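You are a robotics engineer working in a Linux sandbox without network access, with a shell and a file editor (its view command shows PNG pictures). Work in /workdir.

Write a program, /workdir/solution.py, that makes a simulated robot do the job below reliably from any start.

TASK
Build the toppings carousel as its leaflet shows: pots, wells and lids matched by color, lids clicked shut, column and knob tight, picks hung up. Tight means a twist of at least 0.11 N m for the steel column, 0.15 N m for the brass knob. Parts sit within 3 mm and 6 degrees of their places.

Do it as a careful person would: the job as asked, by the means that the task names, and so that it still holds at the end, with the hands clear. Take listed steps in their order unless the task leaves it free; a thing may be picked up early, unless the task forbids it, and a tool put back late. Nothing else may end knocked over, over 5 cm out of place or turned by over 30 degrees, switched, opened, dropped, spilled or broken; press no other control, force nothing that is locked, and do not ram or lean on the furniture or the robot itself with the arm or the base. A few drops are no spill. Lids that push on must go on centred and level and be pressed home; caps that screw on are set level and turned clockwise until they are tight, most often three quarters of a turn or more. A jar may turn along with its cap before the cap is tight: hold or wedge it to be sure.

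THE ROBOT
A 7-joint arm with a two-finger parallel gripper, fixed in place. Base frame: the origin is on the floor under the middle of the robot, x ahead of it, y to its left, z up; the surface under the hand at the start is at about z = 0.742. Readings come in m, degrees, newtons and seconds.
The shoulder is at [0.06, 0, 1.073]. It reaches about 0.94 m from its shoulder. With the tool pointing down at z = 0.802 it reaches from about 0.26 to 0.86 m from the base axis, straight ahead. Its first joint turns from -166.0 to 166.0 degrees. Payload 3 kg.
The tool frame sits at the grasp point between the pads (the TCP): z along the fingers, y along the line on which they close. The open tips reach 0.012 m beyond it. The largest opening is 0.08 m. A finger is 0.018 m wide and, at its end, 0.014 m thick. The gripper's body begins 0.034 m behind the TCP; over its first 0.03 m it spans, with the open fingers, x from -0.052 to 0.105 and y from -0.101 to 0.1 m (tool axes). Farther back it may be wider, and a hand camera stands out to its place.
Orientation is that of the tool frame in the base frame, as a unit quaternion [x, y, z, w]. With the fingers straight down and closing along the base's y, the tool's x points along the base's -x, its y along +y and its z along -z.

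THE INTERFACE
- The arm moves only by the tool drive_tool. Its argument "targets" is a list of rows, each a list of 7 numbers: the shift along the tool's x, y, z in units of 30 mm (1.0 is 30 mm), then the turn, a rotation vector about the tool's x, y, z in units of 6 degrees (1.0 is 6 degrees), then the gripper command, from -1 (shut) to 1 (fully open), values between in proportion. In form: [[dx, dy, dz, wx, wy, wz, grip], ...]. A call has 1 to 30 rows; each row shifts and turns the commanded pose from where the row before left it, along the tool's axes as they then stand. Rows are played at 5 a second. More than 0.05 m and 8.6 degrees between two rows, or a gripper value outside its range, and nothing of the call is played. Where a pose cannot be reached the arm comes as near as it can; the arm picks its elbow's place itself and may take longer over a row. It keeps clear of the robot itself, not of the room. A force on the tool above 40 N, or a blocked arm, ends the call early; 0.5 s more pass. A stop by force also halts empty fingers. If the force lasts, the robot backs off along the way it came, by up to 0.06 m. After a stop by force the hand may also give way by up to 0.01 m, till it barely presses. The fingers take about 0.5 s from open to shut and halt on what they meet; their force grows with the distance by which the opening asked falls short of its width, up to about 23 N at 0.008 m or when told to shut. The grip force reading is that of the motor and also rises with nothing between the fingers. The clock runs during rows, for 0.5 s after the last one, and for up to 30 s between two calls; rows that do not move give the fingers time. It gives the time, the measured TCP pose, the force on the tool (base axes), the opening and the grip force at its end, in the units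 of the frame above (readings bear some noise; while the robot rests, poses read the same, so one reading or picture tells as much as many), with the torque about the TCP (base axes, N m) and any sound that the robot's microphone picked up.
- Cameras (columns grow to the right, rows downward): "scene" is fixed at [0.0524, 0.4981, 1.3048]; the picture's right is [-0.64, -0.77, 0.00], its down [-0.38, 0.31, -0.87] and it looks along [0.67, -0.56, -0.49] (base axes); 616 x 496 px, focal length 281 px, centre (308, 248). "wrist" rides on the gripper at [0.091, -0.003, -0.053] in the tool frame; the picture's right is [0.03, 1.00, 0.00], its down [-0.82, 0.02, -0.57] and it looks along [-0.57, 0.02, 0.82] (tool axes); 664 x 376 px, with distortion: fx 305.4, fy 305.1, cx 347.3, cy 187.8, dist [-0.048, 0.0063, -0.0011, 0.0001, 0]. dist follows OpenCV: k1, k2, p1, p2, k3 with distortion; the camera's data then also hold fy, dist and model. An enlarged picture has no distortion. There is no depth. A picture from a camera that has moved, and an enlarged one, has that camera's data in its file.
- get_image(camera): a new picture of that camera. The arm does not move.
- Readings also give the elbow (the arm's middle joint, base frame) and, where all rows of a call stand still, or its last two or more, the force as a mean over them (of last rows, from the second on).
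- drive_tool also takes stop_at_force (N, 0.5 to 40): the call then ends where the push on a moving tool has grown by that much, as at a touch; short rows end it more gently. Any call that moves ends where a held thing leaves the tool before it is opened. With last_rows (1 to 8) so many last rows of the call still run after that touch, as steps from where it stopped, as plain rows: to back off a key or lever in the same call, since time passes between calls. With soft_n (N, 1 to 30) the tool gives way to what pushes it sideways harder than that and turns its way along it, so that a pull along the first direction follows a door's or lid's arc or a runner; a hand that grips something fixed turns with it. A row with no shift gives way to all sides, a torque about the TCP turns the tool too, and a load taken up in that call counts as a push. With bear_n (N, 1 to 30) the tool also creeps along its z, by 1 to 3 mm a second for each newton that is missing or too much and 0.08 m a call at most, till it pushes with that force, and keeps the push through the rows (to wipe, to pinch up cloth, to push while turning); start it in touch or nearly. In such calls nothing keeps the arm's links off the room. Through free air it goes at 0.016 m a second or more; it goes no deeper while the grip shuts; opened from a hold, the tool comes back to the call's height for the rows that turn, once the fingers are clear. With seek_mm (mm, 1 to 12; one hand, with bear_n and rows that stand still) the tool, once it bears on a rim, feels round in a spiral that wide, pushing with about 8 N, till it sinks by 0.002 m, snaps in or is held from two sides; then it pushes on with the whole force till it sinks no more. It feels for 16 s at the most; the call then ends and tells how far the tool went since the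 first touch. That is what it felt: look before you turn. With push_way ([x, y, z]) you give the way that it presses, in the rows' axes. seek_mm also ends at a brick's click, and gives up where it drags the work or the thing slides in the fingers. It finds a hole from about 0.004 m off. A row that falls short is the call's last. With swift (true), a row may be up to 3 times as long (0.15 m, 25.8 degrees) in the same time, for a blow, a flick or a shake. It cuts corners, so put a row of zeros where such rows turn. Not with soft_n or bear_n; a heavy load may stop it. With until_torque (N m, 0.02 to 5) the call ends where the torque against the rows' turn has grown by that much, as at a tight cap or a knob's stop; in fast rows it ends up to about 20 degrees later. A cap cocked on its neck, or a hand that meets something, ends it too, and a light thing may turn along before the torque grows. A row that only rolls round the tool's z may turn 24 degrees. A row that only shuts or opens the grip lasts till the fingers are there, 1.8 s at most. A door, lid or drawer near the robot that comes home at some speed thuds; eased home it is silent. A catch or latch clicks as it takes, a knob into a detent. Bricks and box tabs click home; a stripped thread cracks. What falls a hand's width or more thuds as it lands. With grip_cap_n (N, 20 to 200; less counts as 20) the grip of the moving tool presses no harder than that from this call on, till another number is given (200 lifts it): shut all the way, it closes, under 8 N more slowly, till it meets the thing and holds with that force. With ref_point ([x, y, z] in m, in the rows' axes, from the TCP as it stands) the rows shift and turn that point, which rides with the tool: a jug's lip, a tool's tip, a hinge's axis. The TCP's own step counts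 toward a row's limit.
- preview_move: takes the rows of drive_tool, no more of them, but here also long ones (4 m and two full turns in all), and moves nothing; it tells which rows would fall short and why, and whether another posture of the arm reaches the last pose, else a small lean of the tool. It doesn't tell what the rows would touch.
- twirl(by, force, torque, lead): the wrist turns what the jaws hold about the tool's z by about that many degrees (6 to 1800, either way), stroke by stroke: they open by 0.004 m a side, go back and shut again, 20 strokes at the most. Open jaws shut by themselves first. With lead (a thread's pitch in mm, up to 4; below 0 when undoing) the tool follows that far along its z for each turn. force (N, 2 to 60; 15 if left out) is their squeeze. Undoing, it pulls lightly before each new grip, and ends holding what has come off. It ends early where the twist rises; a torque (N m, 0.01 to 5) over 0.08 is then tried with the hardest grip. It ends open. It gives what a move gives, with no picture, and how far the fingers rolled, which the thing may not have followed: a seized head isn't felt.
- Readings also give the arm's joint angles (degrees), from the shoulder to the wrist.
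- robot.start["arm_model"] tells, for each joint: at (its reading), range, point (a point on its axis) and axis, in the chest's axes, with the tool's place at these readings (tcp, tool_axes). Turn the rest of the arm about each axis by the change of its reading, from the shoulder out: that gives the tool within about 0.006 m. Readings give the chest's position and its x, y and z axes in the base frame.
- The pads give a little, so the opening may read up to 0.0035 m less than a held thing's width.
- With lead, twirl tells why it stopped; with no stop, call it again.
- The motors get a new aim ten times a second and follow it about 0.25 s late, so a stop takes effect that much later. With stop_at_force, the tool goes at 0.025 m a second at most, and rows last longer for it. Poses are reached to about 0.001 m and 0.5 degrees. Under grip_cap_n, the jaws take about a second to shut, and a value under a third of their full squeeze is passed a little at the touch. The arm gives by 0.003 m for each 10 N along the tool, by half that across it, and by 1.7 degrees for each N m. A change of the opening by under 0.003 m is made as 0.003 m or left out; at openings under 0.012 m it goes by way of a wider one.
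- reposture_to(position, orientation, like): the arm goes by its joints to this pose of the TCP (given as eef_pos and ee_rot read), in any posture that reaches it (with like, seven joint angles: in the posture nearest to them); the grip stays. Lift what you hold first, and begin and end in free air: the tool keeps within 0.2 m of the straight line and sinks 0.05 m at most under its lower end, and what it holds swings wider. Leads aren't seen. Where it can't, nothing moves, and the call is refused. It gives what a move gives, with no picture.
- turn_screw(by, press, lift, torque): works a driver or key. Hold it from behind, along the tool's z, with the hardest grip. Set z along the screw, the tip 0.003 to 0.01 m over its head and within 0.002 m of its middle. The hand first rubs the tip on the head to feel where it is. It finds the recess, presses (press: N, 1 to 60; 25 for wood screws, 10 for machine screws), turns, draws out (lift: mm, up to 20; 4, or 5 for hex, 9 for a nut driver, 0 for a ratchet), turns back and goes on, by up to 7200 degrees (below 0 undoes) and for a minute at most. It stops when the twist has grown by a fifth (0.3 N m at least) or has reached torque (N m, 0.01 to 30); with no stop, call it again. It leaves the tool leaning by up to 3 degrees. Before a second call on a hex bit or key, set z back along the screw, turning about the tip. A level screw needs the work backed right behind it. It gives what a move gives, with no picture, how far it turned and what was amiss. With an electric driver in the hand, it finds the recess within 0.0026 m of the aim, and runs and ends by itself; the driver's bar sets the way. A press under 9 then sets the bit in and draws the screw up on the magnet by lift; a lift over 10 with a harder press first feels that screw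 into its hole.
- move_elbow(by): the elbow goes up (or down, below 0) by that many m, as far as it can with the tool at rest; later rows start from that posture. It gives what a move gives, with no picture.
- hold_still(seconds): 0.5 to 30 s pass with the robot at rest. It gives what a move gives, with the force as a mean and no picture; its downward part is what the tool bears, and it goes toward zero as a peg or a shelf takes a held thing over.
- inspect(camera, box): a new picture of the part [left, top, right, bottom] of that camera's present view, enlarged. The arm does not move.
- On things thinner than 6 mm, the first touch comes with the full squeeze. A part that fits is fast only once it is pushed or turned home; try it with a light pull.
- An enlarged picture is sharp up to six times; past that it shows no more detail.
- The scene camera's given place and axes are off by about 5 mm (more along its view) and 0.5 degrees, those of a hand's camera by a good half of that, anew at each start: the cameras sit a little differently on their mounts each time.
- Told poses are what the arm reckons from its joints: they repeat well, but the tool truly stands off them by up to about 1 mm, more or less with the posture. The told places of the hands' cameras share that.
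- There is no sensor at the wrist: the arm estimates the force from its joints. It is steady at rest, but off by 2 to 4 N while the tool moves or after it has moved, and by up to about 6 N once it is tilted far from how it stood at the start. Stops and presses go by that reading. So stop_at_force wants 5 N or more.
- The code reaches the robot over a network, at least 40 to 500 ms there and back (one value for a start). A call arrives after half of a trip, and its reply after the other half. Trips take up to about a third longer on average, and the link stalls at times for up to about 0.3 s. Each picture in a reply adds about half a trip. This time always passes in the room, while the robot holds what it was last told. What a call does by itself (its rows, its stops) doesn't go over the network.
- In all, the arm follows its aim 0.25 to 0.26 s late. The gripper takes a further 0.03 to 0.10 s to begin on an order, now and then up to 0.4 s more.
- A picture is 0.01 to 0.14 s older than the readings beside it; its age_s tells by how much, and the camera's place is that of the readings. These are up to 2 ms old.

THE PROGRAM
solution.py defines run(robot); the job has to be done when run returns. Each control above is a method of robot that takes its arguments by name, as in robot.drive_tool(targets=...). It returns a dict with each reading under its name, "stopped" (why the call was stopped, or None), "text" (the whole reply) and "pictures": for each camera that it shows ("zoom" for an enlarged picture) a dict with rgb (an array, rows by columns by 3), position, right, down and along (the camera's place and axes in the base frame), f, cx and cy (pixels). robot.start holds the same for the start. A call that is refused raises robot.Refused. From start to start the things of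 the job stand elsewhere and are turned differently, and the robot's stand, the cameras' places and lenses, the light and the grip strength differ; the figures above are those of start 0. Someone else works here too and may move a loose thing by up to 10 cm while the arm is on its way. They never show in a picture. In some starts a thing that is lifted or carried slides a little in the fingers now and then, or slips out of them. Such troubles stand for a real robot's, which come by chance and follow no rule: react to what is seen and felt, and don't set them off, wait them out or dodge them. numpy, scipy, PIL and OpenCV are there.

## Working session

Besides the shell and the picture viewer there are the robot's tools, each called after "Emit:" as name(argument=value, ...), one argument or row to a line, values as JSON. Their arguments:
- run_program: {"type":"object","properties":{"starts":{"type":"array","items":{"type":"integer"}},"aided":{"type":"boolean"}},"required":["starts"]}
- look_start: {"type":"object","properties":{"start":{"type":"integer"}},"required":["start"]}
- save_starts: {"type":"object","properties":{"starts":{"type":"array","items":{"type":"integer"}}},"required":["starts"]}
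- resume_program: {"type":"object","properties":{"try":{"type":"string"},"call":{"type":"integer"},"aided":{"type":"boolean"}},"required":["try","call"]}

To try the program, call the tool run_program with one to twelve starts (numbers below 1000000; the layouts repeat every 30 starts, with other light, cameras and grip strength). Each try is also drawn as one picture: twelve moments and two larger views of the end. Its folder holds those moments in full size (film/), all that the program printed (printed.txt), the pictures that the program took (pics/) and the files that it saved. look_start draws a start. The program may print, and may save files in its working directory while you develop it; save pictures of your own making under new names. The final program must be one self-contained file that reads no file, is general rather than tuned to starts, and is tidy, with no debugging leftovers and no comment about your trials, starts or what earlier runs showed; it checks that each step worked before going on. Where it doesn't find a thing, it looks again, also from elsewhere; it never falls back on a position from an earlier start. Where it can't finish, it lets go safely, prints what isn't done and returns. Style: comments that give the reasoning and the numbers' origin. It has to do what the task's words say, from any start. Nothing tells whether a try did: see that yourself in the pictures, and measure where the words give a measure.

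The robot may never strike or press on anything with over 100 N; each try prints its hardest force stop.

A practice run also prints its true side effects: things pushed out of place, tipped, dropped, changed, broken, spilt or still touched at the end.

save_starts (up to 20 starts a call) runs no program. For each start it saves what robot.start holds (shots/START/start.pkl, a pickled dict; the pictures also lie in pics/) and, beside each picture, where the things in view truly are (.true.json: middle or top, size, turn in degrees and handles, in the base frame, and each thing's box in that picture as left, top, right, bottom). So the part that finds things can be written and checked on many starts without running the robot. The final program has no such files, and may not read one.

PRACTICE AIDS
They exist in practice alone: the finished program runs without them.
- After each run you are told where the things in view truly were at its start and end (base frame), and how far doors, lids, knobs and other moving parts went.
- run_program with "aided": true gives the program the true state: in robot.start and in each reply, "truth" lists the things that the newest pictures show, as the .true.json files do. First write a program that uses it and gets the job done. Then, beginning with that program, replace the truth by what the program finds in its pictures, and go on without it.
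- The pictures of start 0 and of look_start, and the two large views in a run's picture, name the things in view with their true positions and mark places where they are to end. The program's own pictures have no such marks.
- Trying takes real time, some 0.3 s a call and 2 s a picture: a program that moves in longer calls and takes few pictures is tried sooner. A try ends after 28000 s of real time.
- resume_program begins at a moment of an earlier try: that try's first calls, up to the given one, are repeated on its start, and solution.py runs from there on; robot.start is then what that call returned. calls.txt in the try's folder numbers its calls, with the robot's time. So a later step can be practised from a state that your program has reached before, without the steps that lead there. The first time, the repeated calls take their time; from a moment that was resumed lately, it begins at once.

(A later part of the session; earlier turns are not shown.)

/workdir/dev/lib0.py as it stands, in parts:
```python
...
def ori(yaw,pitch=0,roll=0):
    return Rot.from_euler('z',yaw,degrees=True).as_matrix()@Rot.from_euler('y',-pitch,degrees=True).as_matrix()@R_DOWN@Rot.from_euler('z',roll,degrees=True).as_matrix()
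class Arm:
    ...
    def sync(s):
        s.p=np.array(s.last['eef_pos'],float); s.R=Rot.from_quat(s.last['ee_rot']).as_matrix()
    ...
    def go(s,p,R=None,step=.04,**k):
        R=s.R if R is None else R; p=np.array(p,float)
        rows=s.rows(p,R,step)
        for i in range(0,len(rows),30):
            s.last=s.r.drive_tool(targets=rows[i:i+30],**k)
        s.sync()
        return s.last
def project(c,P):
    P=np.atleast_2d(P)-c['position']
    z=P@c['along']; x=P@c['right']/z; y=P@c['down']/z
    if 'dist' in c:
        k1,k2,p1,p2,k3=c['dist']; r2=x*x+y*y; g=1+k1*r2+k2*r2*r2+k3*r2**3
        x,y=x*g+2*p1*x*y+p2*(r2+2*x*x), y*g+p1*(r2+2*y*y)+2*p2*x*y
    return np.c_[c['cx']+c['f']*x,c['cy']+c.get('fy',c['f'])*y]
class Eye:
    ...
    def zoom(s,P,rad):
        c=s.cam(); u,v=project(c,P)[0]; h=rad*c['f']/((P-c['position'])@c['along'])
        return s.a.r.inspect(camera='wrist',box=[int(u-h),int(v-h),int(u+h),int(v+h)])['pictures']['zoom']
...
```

```bash
cd /workdir; head -32 runs/005_start0/printed.txt; cat > /tmp/h.py <<'E'
import sys; sys.path.insert(0,'dev')
from lib0 import *
o=pickle.load(open('runs/005_start0/out.pkl','rb'))
ims=[]
for k,ax in ((0,1),(1,0),(2,1)):
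    c=o[f'h{k}']; p,R=c['pose']
    a,z=np.meshgrid(np.arange(-.13,.13,.0004),np.arange(-.19,.03,.0004))
    Q=np.zeros((a.size,3));Q[:,ax]=a.ravel();Q[:,2]=z.ravel()
    uv=project(c,p+Q@R.T).astype(np.float32).reshape(*a.shape,2)
    im=cv2.remap(c['rgb'],uv[...,0],uv[...,1],1)
    im=(255*(im/255.)**.6).astype(np.uint8)
    for x in range(-120,130,20):
        u=int((x+130)/.4); im[::3,u]=(0,255,0); cv2.putText(im,str(x),(u-12,12),0,.35,(255,255,0))
    for x in range(-180,30,20):
        u=int((x+190)/.4); im[u,::3]=(0,255,0); cv2.putText(im,str(x),(0,u),0,.35,(255,255,0))
    ims.append(im)
cv2.imwrite('/tmp/a.png',np.hstack(ims)[:,:,::-1])
E
python3 /tmp/h.py
```

```text
[0.4808, 0.1213, 1.2491] [8.6, -21.6, 6.1, 115.0, 2.1, 86.5, 55.5] [70.0, -330.0] 0.08
[0.4797, 0.1196, 1.2503] [21.3, -21.7, -4.3, 114.9, -1.7, 86.7, -31.0] [160.0, -240.0] 0.08
[0.4803, 0.1205, 1.2501] [36.4, -22.6, -16.2, 114.9, -6.3, 86.9, -116.7] [250.0, -150.0] 0.04
arr 15.5 [0.4986, 0.06, 1.0301] [-0.001, 1.0, 0.003, -0.002] [-0.2, 0.8, -0.9] [-0.2, 0.05, -0.04] 0.08 0.1 None
zero 16.3 [0.4985, 0.0601, 1.0303] [-0.003, 1.0, 0.003, -0.003] [-0.2, 1.0, -0.6] [-0.24, 0.05, -0.03] 0.08 0.0 None
zero 17.2 [0.4985, 0.06, 1.0303] [-0.003, 1.0, 0.003, -0.003] [-0.2, 1.2, -0.7] [-0.24, 0.08, -0.06] 0.08 0.1 None
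zero 18.0 [0.4985, 0.06, 1.0303] [-0.003, 1.0, 0.003, -0.003] [0.0, 0.9, -0.5] [-0.23, 0.05, -0.05] 0.08 0.0 None
hold 19.7 [0.4985, 0.06, 1.0303] [-0.003, 1.0, 0.003, -0.003] [-0.3, 0.9, -0.6] [-0.2, 0.03, -0.05] 0.08 0.0 None
x+.2 20.5 [0.4985, 0.06, 1.0303] [-0.003, 1.0, 0.003, -0.003] [-0.1, 1.1, -0.6] [-0.22, 0.05, -0.06] 0.08 0.1 None
x+.2 21.4 [0.4985, 0.06, 1.0303] [-0.003, 1.0, 0.003, -0.003] [-0.1, 0.9, -0.4] [-0.2, 0.06, -0.04] 0.08 0.1 None
x+.2 22.2 [0.4994, 0.06, 1.0292] [-0.003, 1.0, 0.003, -0.004] [0.3, 1.2, 0.7] [-0.26, 0.04, -0.19] 0.08 0.1 None
x+.2 23.1 [0.4994, 0.06, 1.0295] [-0.003, 1.0, 0.003, -0.003] [0.3, 1.1, 0.6] [-0.27, 0.03, -0.18] 0.08 0.1 None
x+.2 23.9 [0.4994, 0.06, 1.0294] [-0.003, 1.0, 0.003, -0.003] [0.2, 1.0, 0.7] [-0.24, 0.04, -0.18] 0.08 0.1 None
x+.2 24.8 [0.4994, 0.06, 1.0294] [-0.003, 1.0, 0.003, -0.003] [0.1, 1.0, 0.6] [-0.26, 0.01, -0.16] 0.08 0.1 None
y+.2 25.6 [0.5001, 0.061, 1.0294] [-0.003, 1.0, 0.003, -0.003] [-0.1, 0.0, 0.0] [-0.24, 0.05, 0.0] 0.08 0.1 None
y+.2 26.5 [0.5001, 0.061, 1.0294] [-0.003, 1.0, 0.003, -0.003] [-0.1, 0.0, 0.1] [-0.24, 0.03, 0.0] 0.08 0.1 None
y+.2 27.3 [0.5001, 0.061, 1.0294] [-0.003, 1.0, 0.003, -0.003] [-0.1, 0.2, 0.1] [-0.26, 0.05, 0.0] 0.08 0.1 None
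y+.2 28.2 [0.5001, 0.061, 1.0294] [-0.003, 1.0, 0.003, -0.003] [-0.1, 0.2, 0.0] [-0.25, 0.04, -0.01] 0.08 0.1 None
y+.2 29.0 [0.5001, 0.061, 1.0294] [-0.003, 1.0, 0.003, -0.003] [-0.1, 0.0, -0.1] [-0.23, 0.04, 0.01] 0.08 0.0 None
y+.2 29.9 [0.5001, 0.061, 1.0294] [-0.003, 1.0, 0.003, -0.003] [-0.2, 0.1, 0.0] [-0.25, 0.02, 0.0] 0.08 0.1 None
y-.5 30.7 [0.5001, 0.061, 1.0294] [-0.003, 1.0, 0.003, -0.003] [-0.2, 0.1, 0.0] [-0.24, 0.03, 0.0] 0.08 0.0 None
y-.5 31.6 [0.5001, 0.061, 1.0294] [-0.003, 1.0, 0.003, -0.003] [-0.2, 0.1, -0.1] [-0.23, 0.05, -0.02] 0.08 0.1 None
y-.5 32.4 [0.5004, 0.0594, 1.0295] [-0.003, 1.0, 0.003, -0.003] [-0.2, 1.2, -0.3] [-0.34, 0.08, -0.03] 0.08 0.0 None
y-.5 33.3 [0.5004, 0.0594, 1.0295] [-0.003, 1.0, 0.003, -0.003] [-0.1, 1.2, -0.4] [-0.35, 0.12, -0.02] 0.08 0.1 None
z-10 34.1 [0.5006, 0.0595, 1.0201] [-0.003, 1.0, 0.003, -0.003] [1.0, 0.6, 0.8] [-0.05, 0.2, 0.11] 0.08 0.1 None
z-10 35.0 [0.5003, 0.0595, 1.0097] [-0.003, 1.0, 0.003, -0.003] [1.1, 0.6, 1.7] [-0.24, 0.22, 0.19] 0.08 0.0 None
z-10 35.8 [0.5002, 0.0594, 0.9998] [-0.003, 1.0, 0.003, -0.003] [0.2, 1.7, 1.8] [-0.42, -0.01, 0.14] 0.08 0.0 None
pick hanger 0 None [-1.2 -0.4  0.7] [ 0.09 -0.24  0.63] [3.7, 5.9, -5.3, 149.0, 0.8, 25.3, 83.4]
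pick hanger 1 None [ 0.8 -0.3 -0.9] [-0.11 -0.11 -0.23] [-4.2, 3.7, -0.9, 152.6, 0.4, 23.6, -5.9]
pick hanger 2 None [-0.2  0.7  0.5] [ 0.    0.   -0.11] [-3.9, -31.3, -3.2, 163.5, -2.2, 47.8, -5.3]
pick hanger 3 None [ 0.3 -0.7 -0.9] [-0.17  0.49  0.19] [-2.4, 24.0, -1.6, 117.6, -1.4, 68.8, -2.9]
pick hanger 4 None [-0.7 -0.9 -0.1] [ 0.49 -0.   -0.65] [-16.0, 6.7, 7.5, 148.2, -1.9, 24.6, -97.4]
```

View /tmp/a.png

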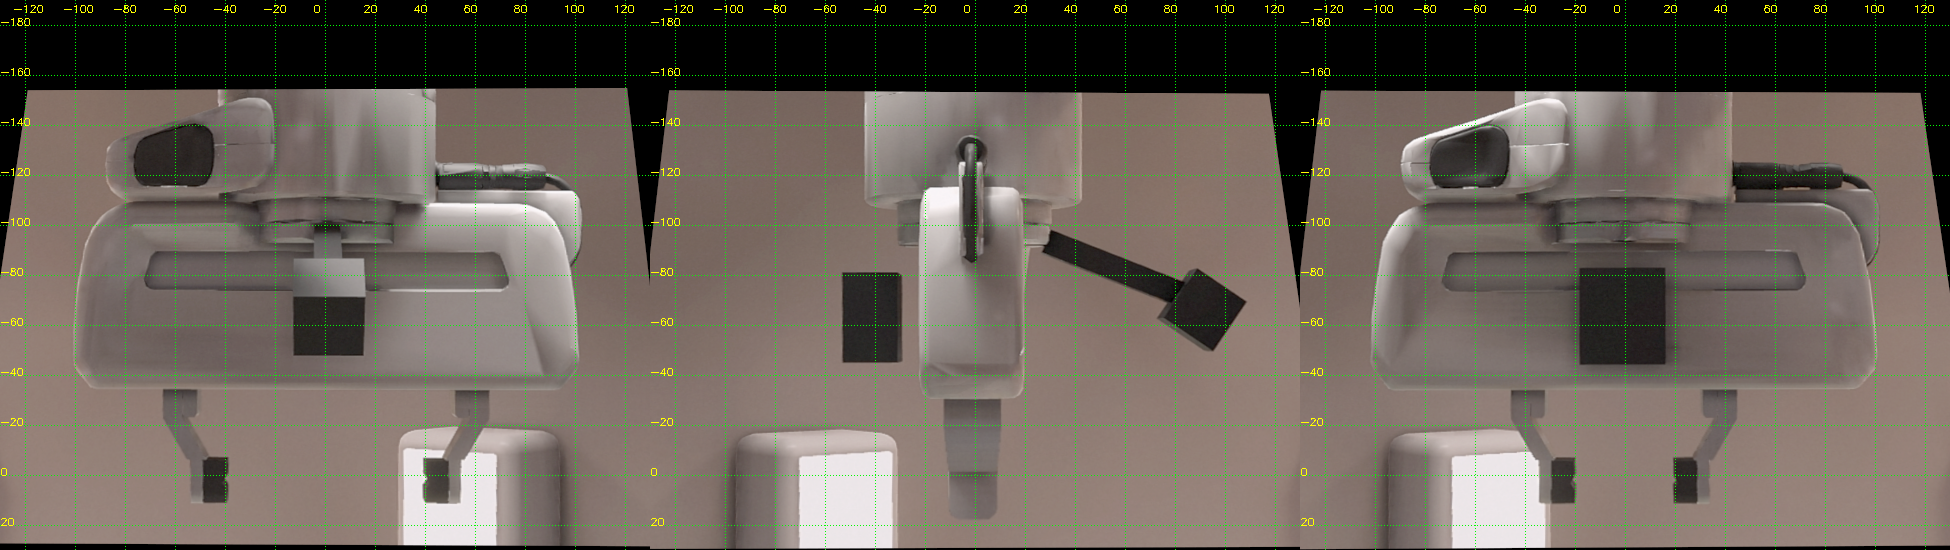

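```bash
cd /workdir && cat > dev/meas.py <<'E'
"""dev only: bundle fit of camera mount + part profiles"""
import sys; sys.path.insert(0,'dev')
from lib0 import *
from scipy.optimize import least_squares
np.set_printoptions(linewidth=200,suppress=True,precision=2)
def prep(c):
    c['A']=np.c_[c['right'],c['down'],c['along']]; u,_,v=np.linalg.svd(c['A']); c['A']=u@v
    c['im']=cv2.GaussianBlur(np.sqrt(c['rgb'].astype(np.float32)+8),(0,0),1.0); return c
def proj(c,P,he):
    Q=(P-c['position']*1000)@c['A']; Q=(Q-he[:3])@Rot.from_rotvec(he[3:6],degrees=True).as_matrix()
    return Q[:,:2]/Q[:,2:]*c['f']+[c['cx']-.5,c['cy']-.5]
def samples(feats,d,C):
    # feats: fn(d)-> list of ('o',x,y,r,z,lo,hi) lo/hi: |angle from the camera side| ; ('w',x,y,r,z0,z1)
    P=[];T=[];I=[]
    for i,f in enumerate(feats(d)):
        a0=np.arctan2(C[1]-f[2],C[0]-f[1])
        if f[0]=='o':
            a=np.radians(np.linspace(f[5],f[6],22)[1:-1]); a=a0+np.r_[a,-a]
            P.append(np.c_[f[1]+f[3]*np.cos(a),f[2]+f[3]*np.sin(a),0*a+f[4]]); T.append(np.c_[-np.sin(a),np.cos(a),0*a])
        else:
            b=np.arccos(min(1,f[3]/np.hypot(C[1]-f[2],C[0]-f[1]))); a=a0+np.repeat([b,-b],20); z=np.tile(np.linspace(f[4],f[5],20),2)
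            P.append(np.c_[f[1]+f[3]*np.cos(a),f[2]+f[3]*np.sin(a),z]); T.append(np.c_[0*a,0*a,0*a+1])
        I+= [i]*40
    return np.vstack(P),np.vstack(T),np.array(I)
def fit(items,he,free_he,ws=(14,8,5,3,2.5,2),slack=.3):
    # items: list of dict(views, feats, d (dict incl X,Y,Z), fixed)
    keys=[(i,k) for i,it in enumerate(items) for k in it['d'] if k not in it.get('fixed',())]
    nv=sum(len(it['views']) for it in items)
    off=np.zeros((nv,3)); x0=np.r_[he,[items[i]['d'][k] for i,k in keys],off.ravel()]; x=x0.copy()
    sig=np.r_[[5]*3+[.5]*3 if free_he else [1e-3]*6,[1e3 if k in 'XYZa' else 3 for i,k in keys],[slack]*(3*nv)]
    def unpack(x):
        for (i,k),v in zip(keys,x[6:]): items[i]['d'][k]=v
        off=x[6+len(keys):].reshape(-1,3); j=0
        for it in items:
            d=it['d']; O=np.array([d['X'],d['Y'],d['Z']])
            for c in it['views']:
                P,T,I=samples(it['feats'],d,c['position']*1000-O); P=P+O+off[j]; j+=1
                yield c,P,T,I
    for w in ws:
        M=[]
        for c,P,T,I in unpack(x):
            uv=proj(c,P,x[:6]); t=proj(c,P+T*.1,x[:6])-uv; t/=np.linalg.norm(t,axis=1)[:,None]; n=np.c_[-t[:,1],t[:,0]]
            s=np.arange(-w-1,w+1.1,.25); g=(uv[:,None]+n[:,None]*s[None,:,None]).astype(np.float32)
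            v=cv2.remap(c['im'],g[...,0],g[...,1],cv2.INTER_CUBIC,borderMode=cv2.BORDER_REPLICATE)
            e=np.linalg.norm(v[:,8:]-v[:,:-8],axis=2); k=e.argmax(1); m=e.max(1)
            ok=(k>0)&(k<e.shape[1]-1)&(m>.25)&(uv.min(1)>3)&(uv[:,1]<c['im'].shape[0]-3)
            M.append((uv+n*s[4:-4][k][:,None],n,ok*np.minimum(1,m/1.5)))
        def res(x):
            return np.concatenate([((proj(c,P,x[:6])-q)*n).sum(1)*wt/2 for (c,P,T,I),(q,n,wt) in zip(unpack(x),M)]+[(x-x0)/sig])
        r=least_squares(res,x,loss='soft_l1',f_scale=w/8,x_scale='jac',max_nfev=12); x=r.x
    ims=[]
    for (c,P,T,I),(q,n,wt) in zip(unpack(x),M):
        im=(255*(c['rgb']/255.)**.7).astype(np.uint8); uv=proj(c,P,x[:6]); e=abs(((uv-q)*n).sum(1))
        for p,ee,w_ in zip(uv,e,wt): cv2.circle(im,tuple(np.round(p).astype(int)),1,(0,255,0) if ee<.8 and w_>0 else (255,0,255),-1)
        ims.append(im[::-1,::-1][:,132:532])
    return x[:6],x[6+len(keys):].reshape(-1,3),ims
def hanger(d):
    return [('o',0,0,d['R']-d['c'],d['h'],110,150),('o',0,0,d['R'],d['h']-d['c'],0,70),('o',0,0,d['r'],d['H']-d['c'],0,70),('o',0,0,d['b'],d['H']-d['c'],0,180)]+[('o',d['p']*np.cos(d['a']/20+k*2*np.pi/3),d['p']*np.sin(d['a']/20+k*2*np.pi/3),d['q'],d['h'],0,180) for k in range(3)]
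def base(d):
    return [('o',0,0,d['R'],d['h'],100,150),('w',0,0,d['r'],30,50),('o',0,0,d['r2'],d['H'],0,120),('o',0,0,d['s'],d['T'],0,180),('w',0,0,d['s2'],59,63)]
if __name__=='__main__':
    o=pickle.load(open('runs/005_start0/out.pkl','rb'))
    it=[dict(views=[prep(o[f'pick hanger{k}']) for k in range(8)],feats=hanger,d=dict(X=503,Y=-38,Z=742,R=29.3,c=.6,h=5.2,r=9.5,H=15.1,b=3.3,p=20.7,q=2.85,a=20*np.radians(62)),fixed='H')]
    he,off,ims=fit(it,np.zeros(6),True,ws=(30,20,14,8,5,3,2.5,2)); print(he,off,{k:round(float(v),2) for k,v in it[0]['d'].items()})
    np.save('dev/he0.npy',he)
    cv2.imwrite('/tmp/a.png',np.vstack([np.hstack(ims[:4]),np.hstack(ims[4:8])])[:,:,::-1])
E
time python3 dev/meas.py
```

```text
[ 0.33 -2.57  3.99  0.48  0.37  0.57] [[ 0.06  0.22  0.04]
 [ 0.72  0.05  0.02]
 [-1.25 -0.04 -0.12]
 [-0.01 -0.3  -4.53]
 [ 0.06  0.06  0.38]
 [-0.74  0.23  0.05]
 [ 0.25 -0.08 -2.42]
 [-1.   -0.27  0.06]] {'X': 504.03, 'Y': -37.89, 'Z': 738.08, 'R': 28.46, 'c': -2.48, 'h': 6.35, 'r': 8.61, 'H': 15.1, 'b': 2.34, 'p': 23.55, 'q': 2.77, 'a': 21.05}
real	0m10.707s
user	0m16.547s
sys	0m0.230s
```

View /tmp/a.png

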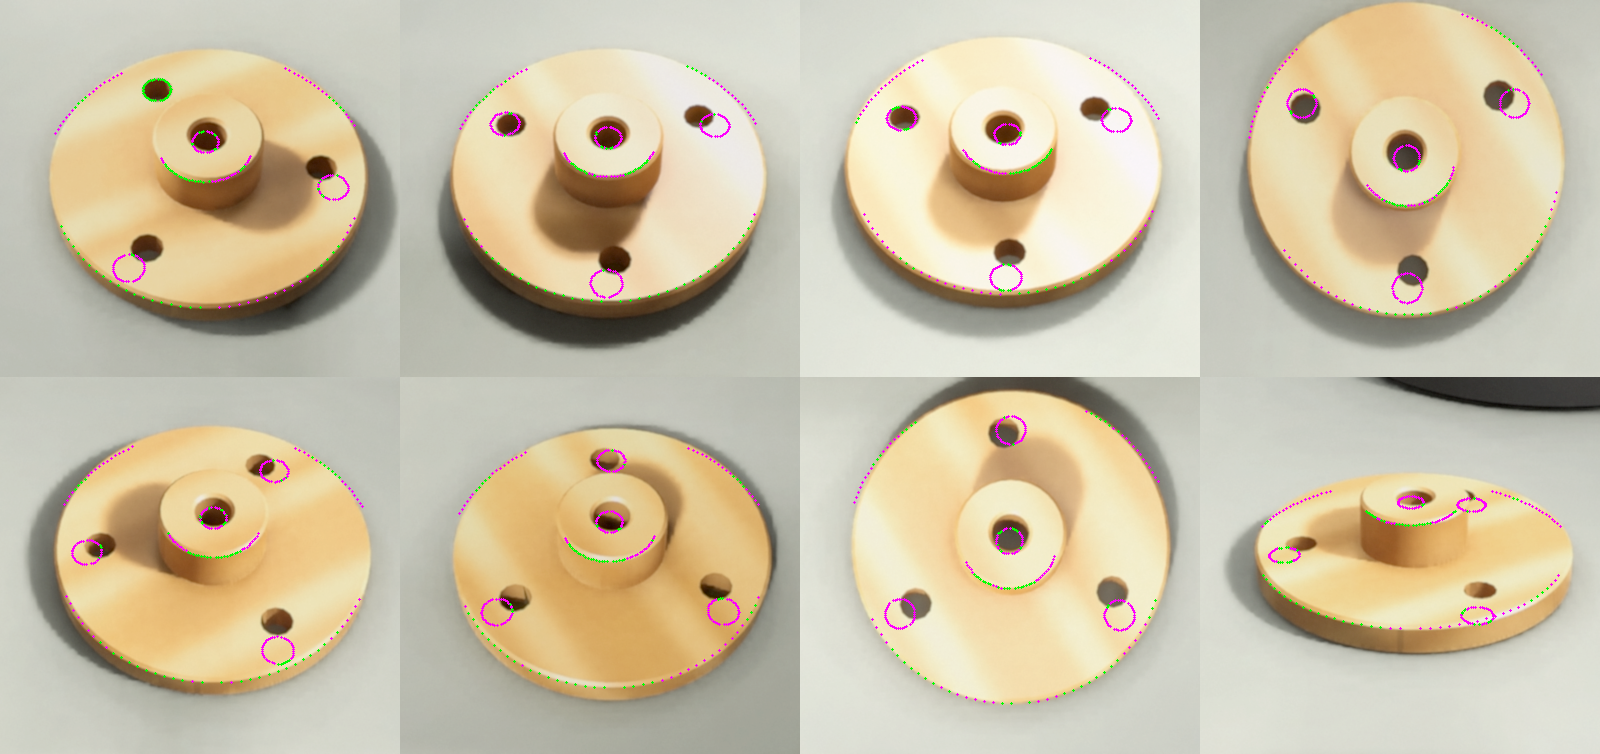

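```bash
cd /workdir && cat > dev/m1.py <<'E'
from meas import *
o=pickle.load(open('runs/005_start0/out.pkl','rb'))
V=[prep(o[f'pick hanger{k}']) for k in range(8)]
# hand-read hole centres in the montage -> first mount estimate
pts=[[(157,90),(321,167),(147,247)],[(506,124),(698,116),(614,259)],[(903,117),(1095,108),(1010,251)],[(1305,108),(1498,95),(1412,270)],[(261,465),(276,612),(100,545)],[(604,461),(716,586),(515,597)],[(1004,433),(1112,591),(916,604)]]
def res(x):
    out=[]
    for k,(c,pp) in enumerate(zip(V,pts)):
        q=np.array([(531-(u%400),376-(v%377)) for u,v in pp])
        a=x[10]+np.arange(3)*2*np.pi/3
        uv=proj(c,np.c_[x[6]+x[9]*np.cos(a),x[7]+x[9]*np.sin(a),0*a+x[8]],x[:6])
        for p in q: out+=list(p-uv[np.argmin(np.linalg.norm(uv-p,axis=1))])
    return np.r_[np.array(out)/2,x[:3]/5,x[3:6]/.5]
r=min((least_squares(res,[0]*6+[503,-38,747,20.7,a]) for a in (0,.7,1.4)),key=lambda r:r.cost); print(r.x,r.fun)
x=r.x
it=[dict(views=V,feats=hanger,d=dict(X=x[6],Y=x[7],Z=x[8]-5.2,R=29.3,c=.6,h=5.2,r=9.5,H=15.1,b=3.3,p=x[9],q=2.85,a=20*x[10]),fixed='H')]
he,off,ims=fit(it,x[:6],True,ws=(8,5,3,2.5,2)); print(he,off,{k:round(float(v),2) for k,v in it[0]['d'].items()})
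np.save('dev/he0.npy',he)
it=[dict(views=[prep(o[f'carousel base{k}']) for k in range(7)],feats=base,d=dict(X=535,Y=91,Z=742,R=54,h=12,r=5.7,r2=5,H=56,s=2.4,T=66.5,s2=2.85),fixed='Z')]
he,off,ims2=fit(it,he,False,ws=(8,5,3,2.5,2)); print(he,off,{k:round(float(v),2) for k,v in it[0]['d'].items()})
cv2.imwrite('/tmp/a.png',np.vstack([np.hstack(ims[1::2]),np.hstack(ims2[::2])])[:,:,::-1])
E
time python3 dev/m1.py
```

```text
[  1.38  -5.06   0.19  -0.01   0.12   0.03 503.78 -37.45 747.86  20.99  -0.96] [-0.14 -0.44 -0.21 -0.58  0.08 -0.37  1.98  0.07 -0.52 -0.28 -0.08 -0.3   0.17  0.06 -0.37  0.01 -0.43  0.14 -0.72  0.35 -0.75  0.04 -0.24 -0.27 -0.83 -0.79  0.24  3.25  0.05 -0.8   0.05 -0.63 -0.3
 -0.07  0.19  0.48  0.25 -0.09  0.93  0.08  0.6  -0.04  0.28 -1.01  0.04 -0.01  0.23  0.06]
[ 1.55 -4.86  1.82  0.12  0.06 -0.02] [[ 0.01  0.16  0.25]
 [ 1.02  0.03 -0.71]
 [-0.03 -0.05 -0.03]
 [ 0.01 -0.1  -0.1 ]
 [ 0.    0.02  0.23]
 [-0.31  0.16  0.39]
 [ 0.13 -0.09  0.02]
 [-0.18 -0.02 -0.28]] {'X': 503.8, 'Y': -37.63, 'Z': 741.12, 'R': 29.6, 'c': 0.49, 'h': 5.69, 'r': 9.99, 'H': 15.1, 'b': 3.27, 'p': 20.97, 'q': 2.79, 'a': -19.27}
[ 1.55 -4.86  1.82  0.12  0.06 -0.02] [[-0.11  0.02 -0.  ]
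 [ 0.16 -0.28  0.12]
 [-0.31 -0.36  0.05]
 [-0.03 -0.05 -0.18]
 [ 0.02  0.15 -0.12]
 [ 0.01  0.14  0.  ]
 [ 0.14  0.05  0.02]] {'X': 534.84, 'Y': 91.18, 'Z': 742.0, 'R': 55.08, 'h': 9.07, 'r': 5.62, 'r2': 5.02, 'H': 56.69, 's': 2.01, 'T': 65.86, 's2': 2.66}
real	0m8.455s
user	0m13.481s
sys	0m0.175s
```

View /tmp/a.png

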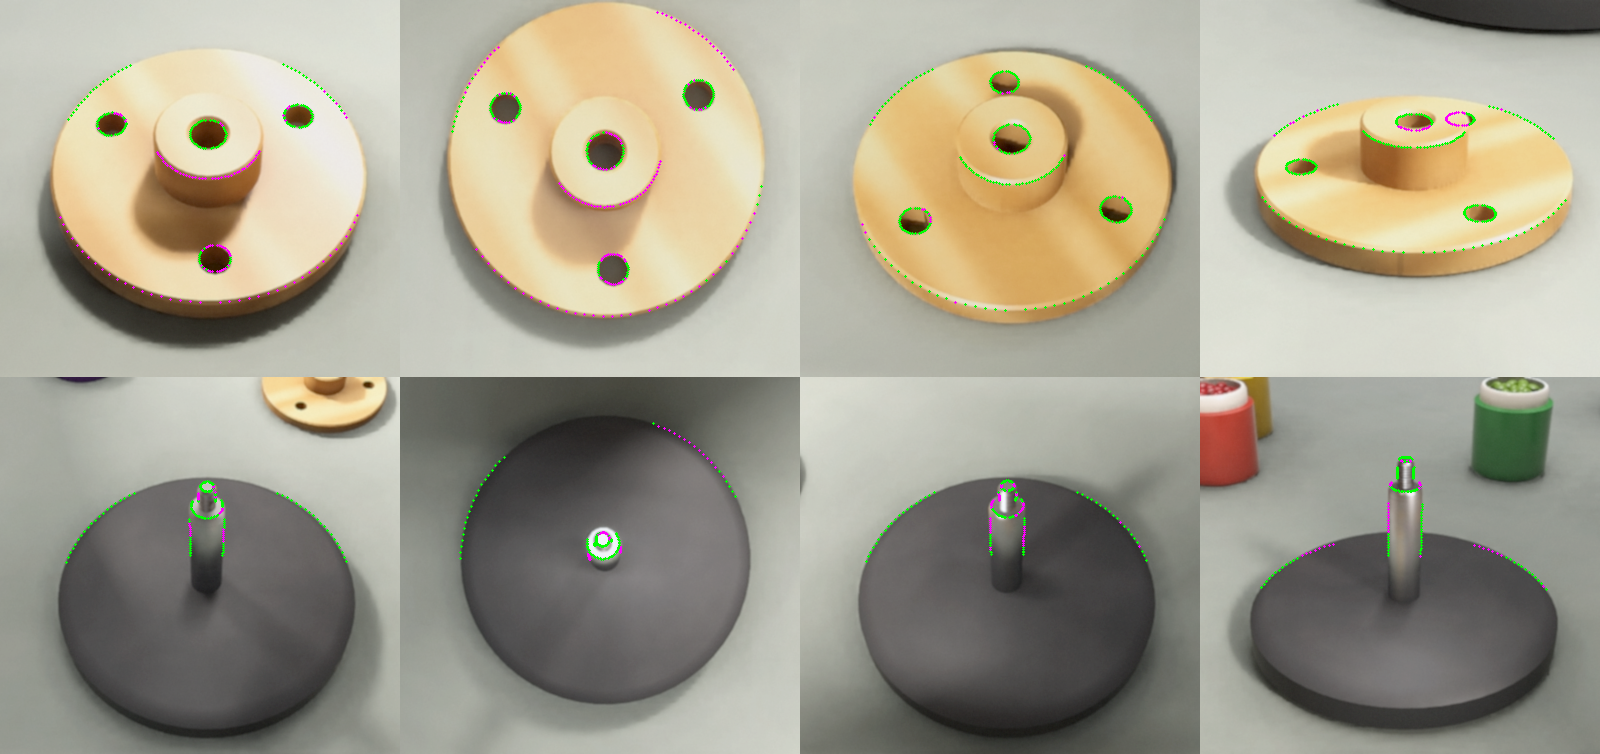

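```bash
cd /workdir && cat > dev/m2.py <<'E'
from meas import *
o=pickle.load(open('runs/004_start0/out.pkl','rb')); he=np.load('dev/he0.npy')
def V(n): return [prep(o[f'{n}{k}']) for k in range(3)]
def O(d,r,z,a=0,b=180): return ('o',0,0,d[r],d[z] if z else 0,a,b)
def wells(d,r): return [('o',d['p']*np.cos(d['a']/50+k*2*np.pi/5),d['p']*np.sin(d['a']/50+k*2*np.pi/5),d[r],d['h'],0,180) for k in range(5)]
J=[('brass ring',lambda d:[O(d,'R','h',0,110),O(d,'r','H',135,180),O(d,'b','H'),O(d,'R',0,0,60)],dict(X=693,Y=-206,Z=742,R=19,h=10.8,r=18.5,H=11.3,b=6.6)),
('red pot lid',lambda d:[O(d,'R','h',0,110),O(d,'r','H'),O(d,'R',0,0,60)],dict(X=668,Y=-88,Z=742,R=21.4,h=11,r=19.8,H=12.3)),
('brass knob',lambda d:[O(d,'R','h',0,110),O(d,'r','H'),O(d,'R',0,0,60),('w',0,0,d['R'],3,17)],dict(X=685,Y=126,Z=742,R=10.9,h=19.8,r=8,H=22.6)),
('blue topping pot',lambda d:[O(d,'R','h',0,100),O(d,'r','H',90,180),O(d,'b','H2',0,180),O(d,'r','h2',0,70),O(d,'R','f',0,60),('w',0,0,d['R'],5,35)],dict(X=638,Y=370,Z=742,R=20.8,h=37.5,h2=39.5,r=18,H=47,H2=47,b=15.8,f=1)),
('steel column',lambda d:[('w',0,0,d['R'],15,75),('w',0,0,d['s'],85,100),O(d,'R','h',0,130),O(d,'t','H',90,180),O(d,'F','f',0,90)],dict(X=782,Y=54,Z=742,R=8.5,s=2.7,h=79.5,t=2,H=105,F=11.3,f=0)),
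('bamboo turntable',lambda d:[O(d,'R','h2',0,180),O(d,'r','H2',0,80),O(d,'b','H'),O(d,'r','h',0,60)]+wells(d,'wo')+wells(d,'wi'),dict(X=786,Y=208,Z=742,R=84.5,h=15,h2=15,r=13,H=30,H2=30,b=6.5,p=56.5,a=50*np.radians(181),wo=26,wi=22)),
('fruit pick',lambda d:[('w',0,0,d['R'],58,80),O(d,'R','f',0,80),O(d,'r','H',110,180),O(d,'R','h',90,115)],dict(X=799,Y=-189,Z=742,R=5.8,f=53,r=4,H=86,h=83)),
]
A=[]
for n,f,d in J:
    v=V(n)
    fit([dict(views=v,feats=f,d=d,fixed=[k for k in d if k not in 'XYa'])],he,False,ws=(12,8,5))
    _,off,ims=fit([dict(views=v,feats=f,d=d,fixed='Z')],he,False,ws=(6,4,3,2),slack=.2)
    print(n,abs(off).max().round(2),{k:round(float(v),2) for k,v in d.items()}); A+=ims[1:]
A+=[A[0]*0]
cv2.imwrite('/tmp/a.png',np.vstack([np.hstack(A[i:i+5]) for i in (0,5,10)])[:,:,::-1])
E
time python3 dev/m2.py
```

```text
brass ring 1.57 {'X': 692.67, 'Y': -205.74, 'Z': 742.0, 'R': 18.74, 'h': 10.71, 'r': 18.31, 'H': 11.51, 'b': 6.77}
red pot lid 0.14 {'X': 667.63, 'Y': -87.66, 'Z': 742.0, 'R': 21.35, 'h': 10.21, 'r': 19.48, 'H': 12.21}
brass knob 0.39 {'X': 685.41, 'Y': 125.95, 'Z': 742.0, 'R': 10.86, 'h': 19.77, 'r': 8.12, 'H': 22.69}
blue topping pot 0.62 {'X': 637.28, 'Y': 369.83, 'Z': 742.0, 'R': 20.79, 'h': 39.13, 'h2': 40.17, 'r': 17.93, 'H': 46.7, 'H2': 47.86, 'b': 15.42, 'f': 0.59}
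steel column 0.74 {'X': 782.29, 'Y': 54.85, 'Z': 742.0, 'R': 8.42, 's': 1.61, 'h': 79.32, 't': 1.98, 'H': 104.95, 'F': 11.81, 'f': 0.23}
bamboo turntable 0.37 {'X': 785.4, 'Y': 208.88, 'Z': 742.0, 'R': 85.52, 'h': 13.12, 'h2': 12.67, 'r': 13.16, 'H': 29.7, 'H2': 29.39, 'b': 5.96, 'p': 56.43, 'a': 165.24, 'wo': 23.45, 'wi': 23.38}
fruit pick 0.41 {'X': 800.04, 'Y': -189.16, 'Z': 742.0, 'R': 5.68, 'f': 52.74, 'r': 4.16, 'H': 85.59, 'h': 82.74}
real	0m8.984s
user	0m15.106s
sys	0m0.289s
```

View /tmp/a.png

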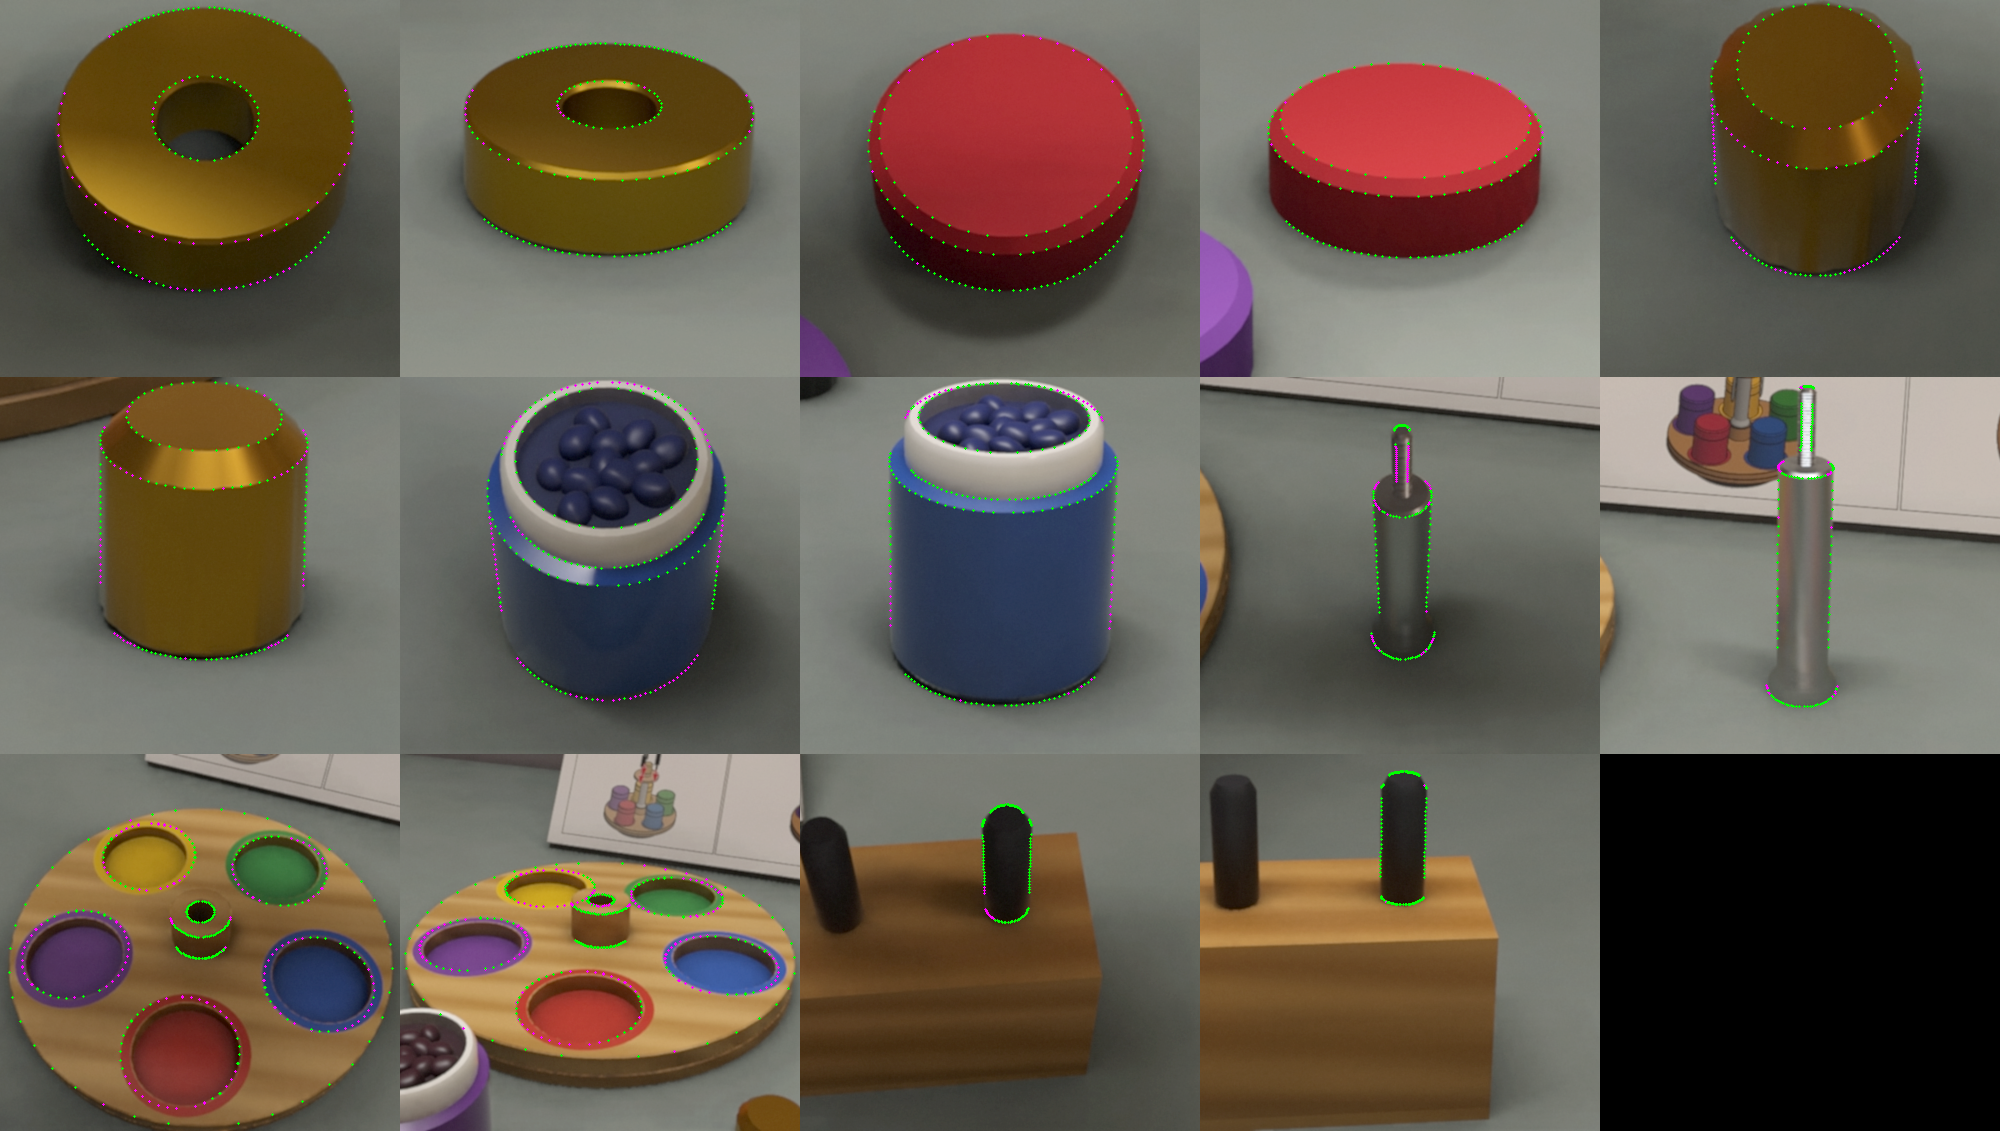

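```bash
cd /workdir && cat >> dev/lib0.py <<'E'
def show(n,r):
    extra={k:v for k,v in r.items() if k not in ('stopped','text','time_s','eef_pos','ee_rot','wrist_force','torque','width','gripper_force','joint angles','elbow',"joints allow a turn about the tool's z of",'chest position','chest axes','truth','pictures')}
    ls=[l for l in r['text'].split('\n') if l.split(':')[0] not in r]
    print(n,r['time_s'],r['eef_pos'],'F',r['wrist_force'],'T',r['torque'],'w',r['width'],r['gripper_force'],'j7',r['joint angles'][6],r['stopped'] or '',extra or '',ls or '')
class X:
    def __init__(s,robot):
        s.r=robot; s.a=Arm(robot); s.out={}
        if 'wrist' not in robot.start['pictures']: robot.start['pictures']['wrist']=robot.get_image(camera='wrist')['pictures']['wrist']
        s.e=Eye(s.a)
    def do(s,n,rows,**k):
        s.a.last=s.r.drive_tool(targets=[list(map(float,r))+[s.a.grip] for r in rows],**k); s.a.sync()
        if n: show(n,s.a.last)
    def grip(s,w,n=None):
        s.a.grip=w/.04-1; s.do(n,[[0]*6]*2)
    def fine(s,p,R):
        p=np.array(p); E=[]
        for i in range(6):
            s.a.go(p,R); e=(s.a.p-p)*1000; E.append(e.round(1).tolist())
            if np.hypot(*e[:2])<.35: break
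        print('  fine',E)
    def pic(s,n,P,rad):
        s.out[n]=s.e.zoom(np.array(P),rad); s.out[n]['pose']=(s.a.p,s.a.R); pickle.dump(s.out,open('out.pkl','wb'))
    def truth(s,*names):
        r=s.r.get_image(camera='wrist')
        for t in r['truth']:
            if any(n in t['name'] for n in names): print('  truth',t['name'],t['centre'],t['yaw'],t['tilt'],t['foot_top_z'])
    def take(s,xy,z,w,R,high=.95):
        s.a.grip=w/.04-1
        s.a.go([*s.a.p[:2],high]); s.a.go([*xy,high],R); s.a.go([*xy,z+.02],R); s.fine([*xy,z],R); s.grip(0,'grip'); s.a.go([*xy,high],R,step=.02); show('lifted',s.a.last)
    def down(s,n,d,step=.001,F=6):
        k=int(np.ceil(d/step)); s.do(n,[[0,0,d/k/.03,0,0,0]]*k,stop_at_force=F)
E
cat dev/lib0.py > solution.py; cat >> solution.py <<'E'
def run(robot):
    x=X(robot); a=x.a; Z=.742; B=[.5348,.0912]; R=ori(10)
    x.take([.6927,-.2057],Z+.0135,.056,ori(-18),.9)
    a.go([*B,.87],R); x.pic('ring',a.p-[0,0,.008],.025); x.pic('ringb',[*B,Z+.04],.06)
    x.fine([*B,Z+.0135+.069],R); x.down('ring1',.025); x.down('ring2',.034,.0015); x.grip(.056,'open'); x.truth('ring','base')
    x.take([.7854,.2089],Z+.027,.045,ori(16),.9)
    a.go([*B,.87],R); x.pic('tt',a.p-[0,0,.008],.06);x.pic('tt2',a.p-[0,0,.005],.02); x.truth('turnt')
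    x.fine([*B,Z+.027+.069],R); x.down('tt1',.025); x.down('tt2',.024); x.grip(.045,'open'); x.truth('turnt','base')
    x.take([.7823,.0545],Z+.074,.045,ori(4),.96)
    a.go([*B,.90],R); x.pic('col',a.p-[0,0,.035],.06); x.pic('col2',a.p-[0,0,.085],.025)
    x.fine([*B,Z+.074+.069],R); x.down('col1',.015,.0007); x.truth('column','base'); x.pic('col3',a.p-[0,0,.075],.02)
    x.do('seek',[[0]*6]*5,bear_n=8,seek_mm=2); x.truth('column','base')
    for i in range(4):
        a.last=robot.twirl(by=360,force=20,torque=.14,lead=1); a.sync(); show('twirl',a.last); x.truth('column','base','turnt')
    x.pic('col4',a.p-[0,0,.075],.02)
E
```

```text
(no output)
```

Emit:
run_program(
  starts=[0],
  aided=true,
)

```text
start 0: the program crashed; ended at 44 s after 30 calls; force stops 0; side effects: carousel table is still touched; picture: runs/006_start0/film.png
truly, at the start (base frame, m): carousel base middle [0.535, 0.091, 0.775], turned -80.0 degrees; brass ring middle [0.693, -0.206, 0.747], turned 169.0 degrees; bamboo turntable middle [0.786, 0.208, 0.757], turned -78.0 degrees; pick hanger middle [0.503, -0.038, 0.749], turned 35.0 degrees; red topping pot middle [0.409, 0.214, 0.765], turned -74.0 degrees; blue topping pot middle [0.638, 0.37, 0.765], turned 112.0 degrees; green topping pot middle [0.561, 0.254, 0.765], turned -139.0 degrees; yellow topping pot middle [0.393, 0.277, 0.765], turned -166.0 degrees; purple topping pot middle [0.651, 0.219, 0.765], turned 62.0 degrees; fruit pick middle [0.805, -0.147, 0.788], turned -136.0 degrees; fruit pick middle [0.799, -0.189, 0.788], turned 127.0 degrees; steel column middle [0.782, 0.054, 0.794], turned 98.0 degrees; brass knob middle [0.685, 0.126, 0.753], turned 54.0 degrees; red pot lid middle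 [0.668, -0.088, 0.748], turned 44.0 degrees; blue pot lid middle [0.589, -0.173, 0.748], turned 33.0 degrees; green pot lid middle [0.762, -0.285, 0.748], turned 107.0 degrees
truly, at the end (base frame, m): carousel base middle [0.535, 0.091, 0.775], turned -80.0 degrees; brass ring middle [0.535, 0.091, 0.762], turned -164.0 degrees; bamboo turntable middle [0.535, 0.091, 0.858], turned -84.0 degrees; pick hanger middle [0.503, -0.038, 0.749], turned 35.0 degrees; red topping pot middle [0.409, 0.214, 0.765], turned -74.0 degrees; blue topping pot middle [0.638, 0.37, 0.765], turned 112.0 degrees; green topping pot middle [0.561, 0.254, 0.765], turned -139.0 degrees; yellow topping pot middle [0.393, 0.277, 0.765], turned -166.0 degrees; purple topping pot middle [0.651, 0.219, 0.765], turned 62.0 degrees; fruit pick middle [0.811, -0.105, 0.788], turned 75.0 degrees; fruit pick middle [0.805, -0.147, 0.788], turned -136.0 degrees; fruit pick middle [0.799, -0.189, 0.788], turned 127.0 degrees; steel column middle [0.782, 0.054, 0.794], turned 98.0 degrees; brass knob middle [0.685, 0.126, 0.753], turned 54.0 degrees; red pot lid middle [0.668, -0.088, 0.748], turned 44.0 degrees; blue pot lid middle [0.589, -0.173, 0.748], turned 33.0 degrees
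.3]]
grip 10.2 [0.6928, -0.2059, 0.7559] F [-0.3, 1.9, -0.3] T [-0.3, -0.01, 0.0] w 0.0372 23.7 j7 -6.7  {'mean force': [-0.24, 1.69, -0.42]} 
lifted 12.4 [0.6927, -0.2063, 0.9002] F [0.2, 1.6, -2.3] T [-0.1, 0.16, -0.29] w 0.0372 22.7 j7 -4.7   
  fine [[-0.1, 0.7, 0.1], [0.6, -0.1, -0.3], [-0.1, 0.4, 0.5], [-0.6, -0.4, 0.2], [-0.2, 0.2, -0.1]]
ring1 25.5 [0.5352, 0.0911, 0.7993] F [-0.3, 0.3, 0.8] T [-0.07, -0.07, 0.11] w 0.0372 23.0 j7 1.7   
ring2 30.1 [0.5355, 0.0911, 0.7747] F [-0.7, 0.9, 1.7] T [-0.17, 0.05, 0.14] w 0.0372 22.8 j7 1.8 stopped in row 20: the force on the tool changed by as much as was asked; the commanded pose now lies on the row's line, as far along as the tool got {'stopped in row 20': "the force on the tool changed by as much as was asked; the commanded pose now lies on the row's line, as far along as the tool got"} 
open 31.3 [0.5355, 0.0911, 0.7747] F [-0.2, 0.8, 1.5] T [-0.17, 0.06, 0.15] w 0.0563 0.1 j7 1.8  {'mean force': [-0.28, 0.86, 1.35]} 
  truth carousel base [0.535, 0.091, 0.775] -80.0 0 [0.742, 0.808]
  truth brass ring [0.535, 0.091, 0.762] -164.0 0 [0.757, 0.768]
  fine [[0.3, -0.4, -0.1], [-0.1, -0.3, -0.4]]
grip 39.4 [0.7853, 0.2087, 0.7686] F [0.7, 0.2, -0.4] T [-0.32, 0.05, -0.04] w 0.0262 23.0 j7 1.3  {'mean force': [0.42, 0.47, -0.29]} 
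lifted 41.5 [0.7856, 0.2085, 0.9] F [0.1, 1.1, -2.5] T [-0.18, -0.04, 0.02] w 0.0262 23.5 j7 1.1   
Traceback (most recent call last):
  File "solution.py", line 86, in run
    a.go([*B,.87],R); x.pic('tt',a.p-[0,0,.008],.06);x.pic('tt2',a.p-[0,0,.005],.02); x.truth('turnt')
                      ~~~~~^^^^^^^^^^^^^^^^^^^^^^^^^
  File "solution.py", line 70, in pic
    s.out[n]=s.e.zoom(np.array(P),rad); s.out[n]['pose']=(s.a.p,s.a.R); pickle.dump(s.out,open('out.pkl','wb'))
             ~~~~~~~~^^^^^^^^^^^^^^^^^
  File "solution.py", line 46, in zoom
    return s.a.r.inspect(camera='wrist',box=[int(u-h),int(v-h),int(u+h),int(v+h)])['pictures']['zoom']
           ~~~~~~~~~~~~~^^^^^^^^^^^^^^^^^^^^^^^^^^^^^^^^^^^^^^^^^^^^^^^^^^^^^^^^^^
Refused: 479 is not a number from 0 to 376
```

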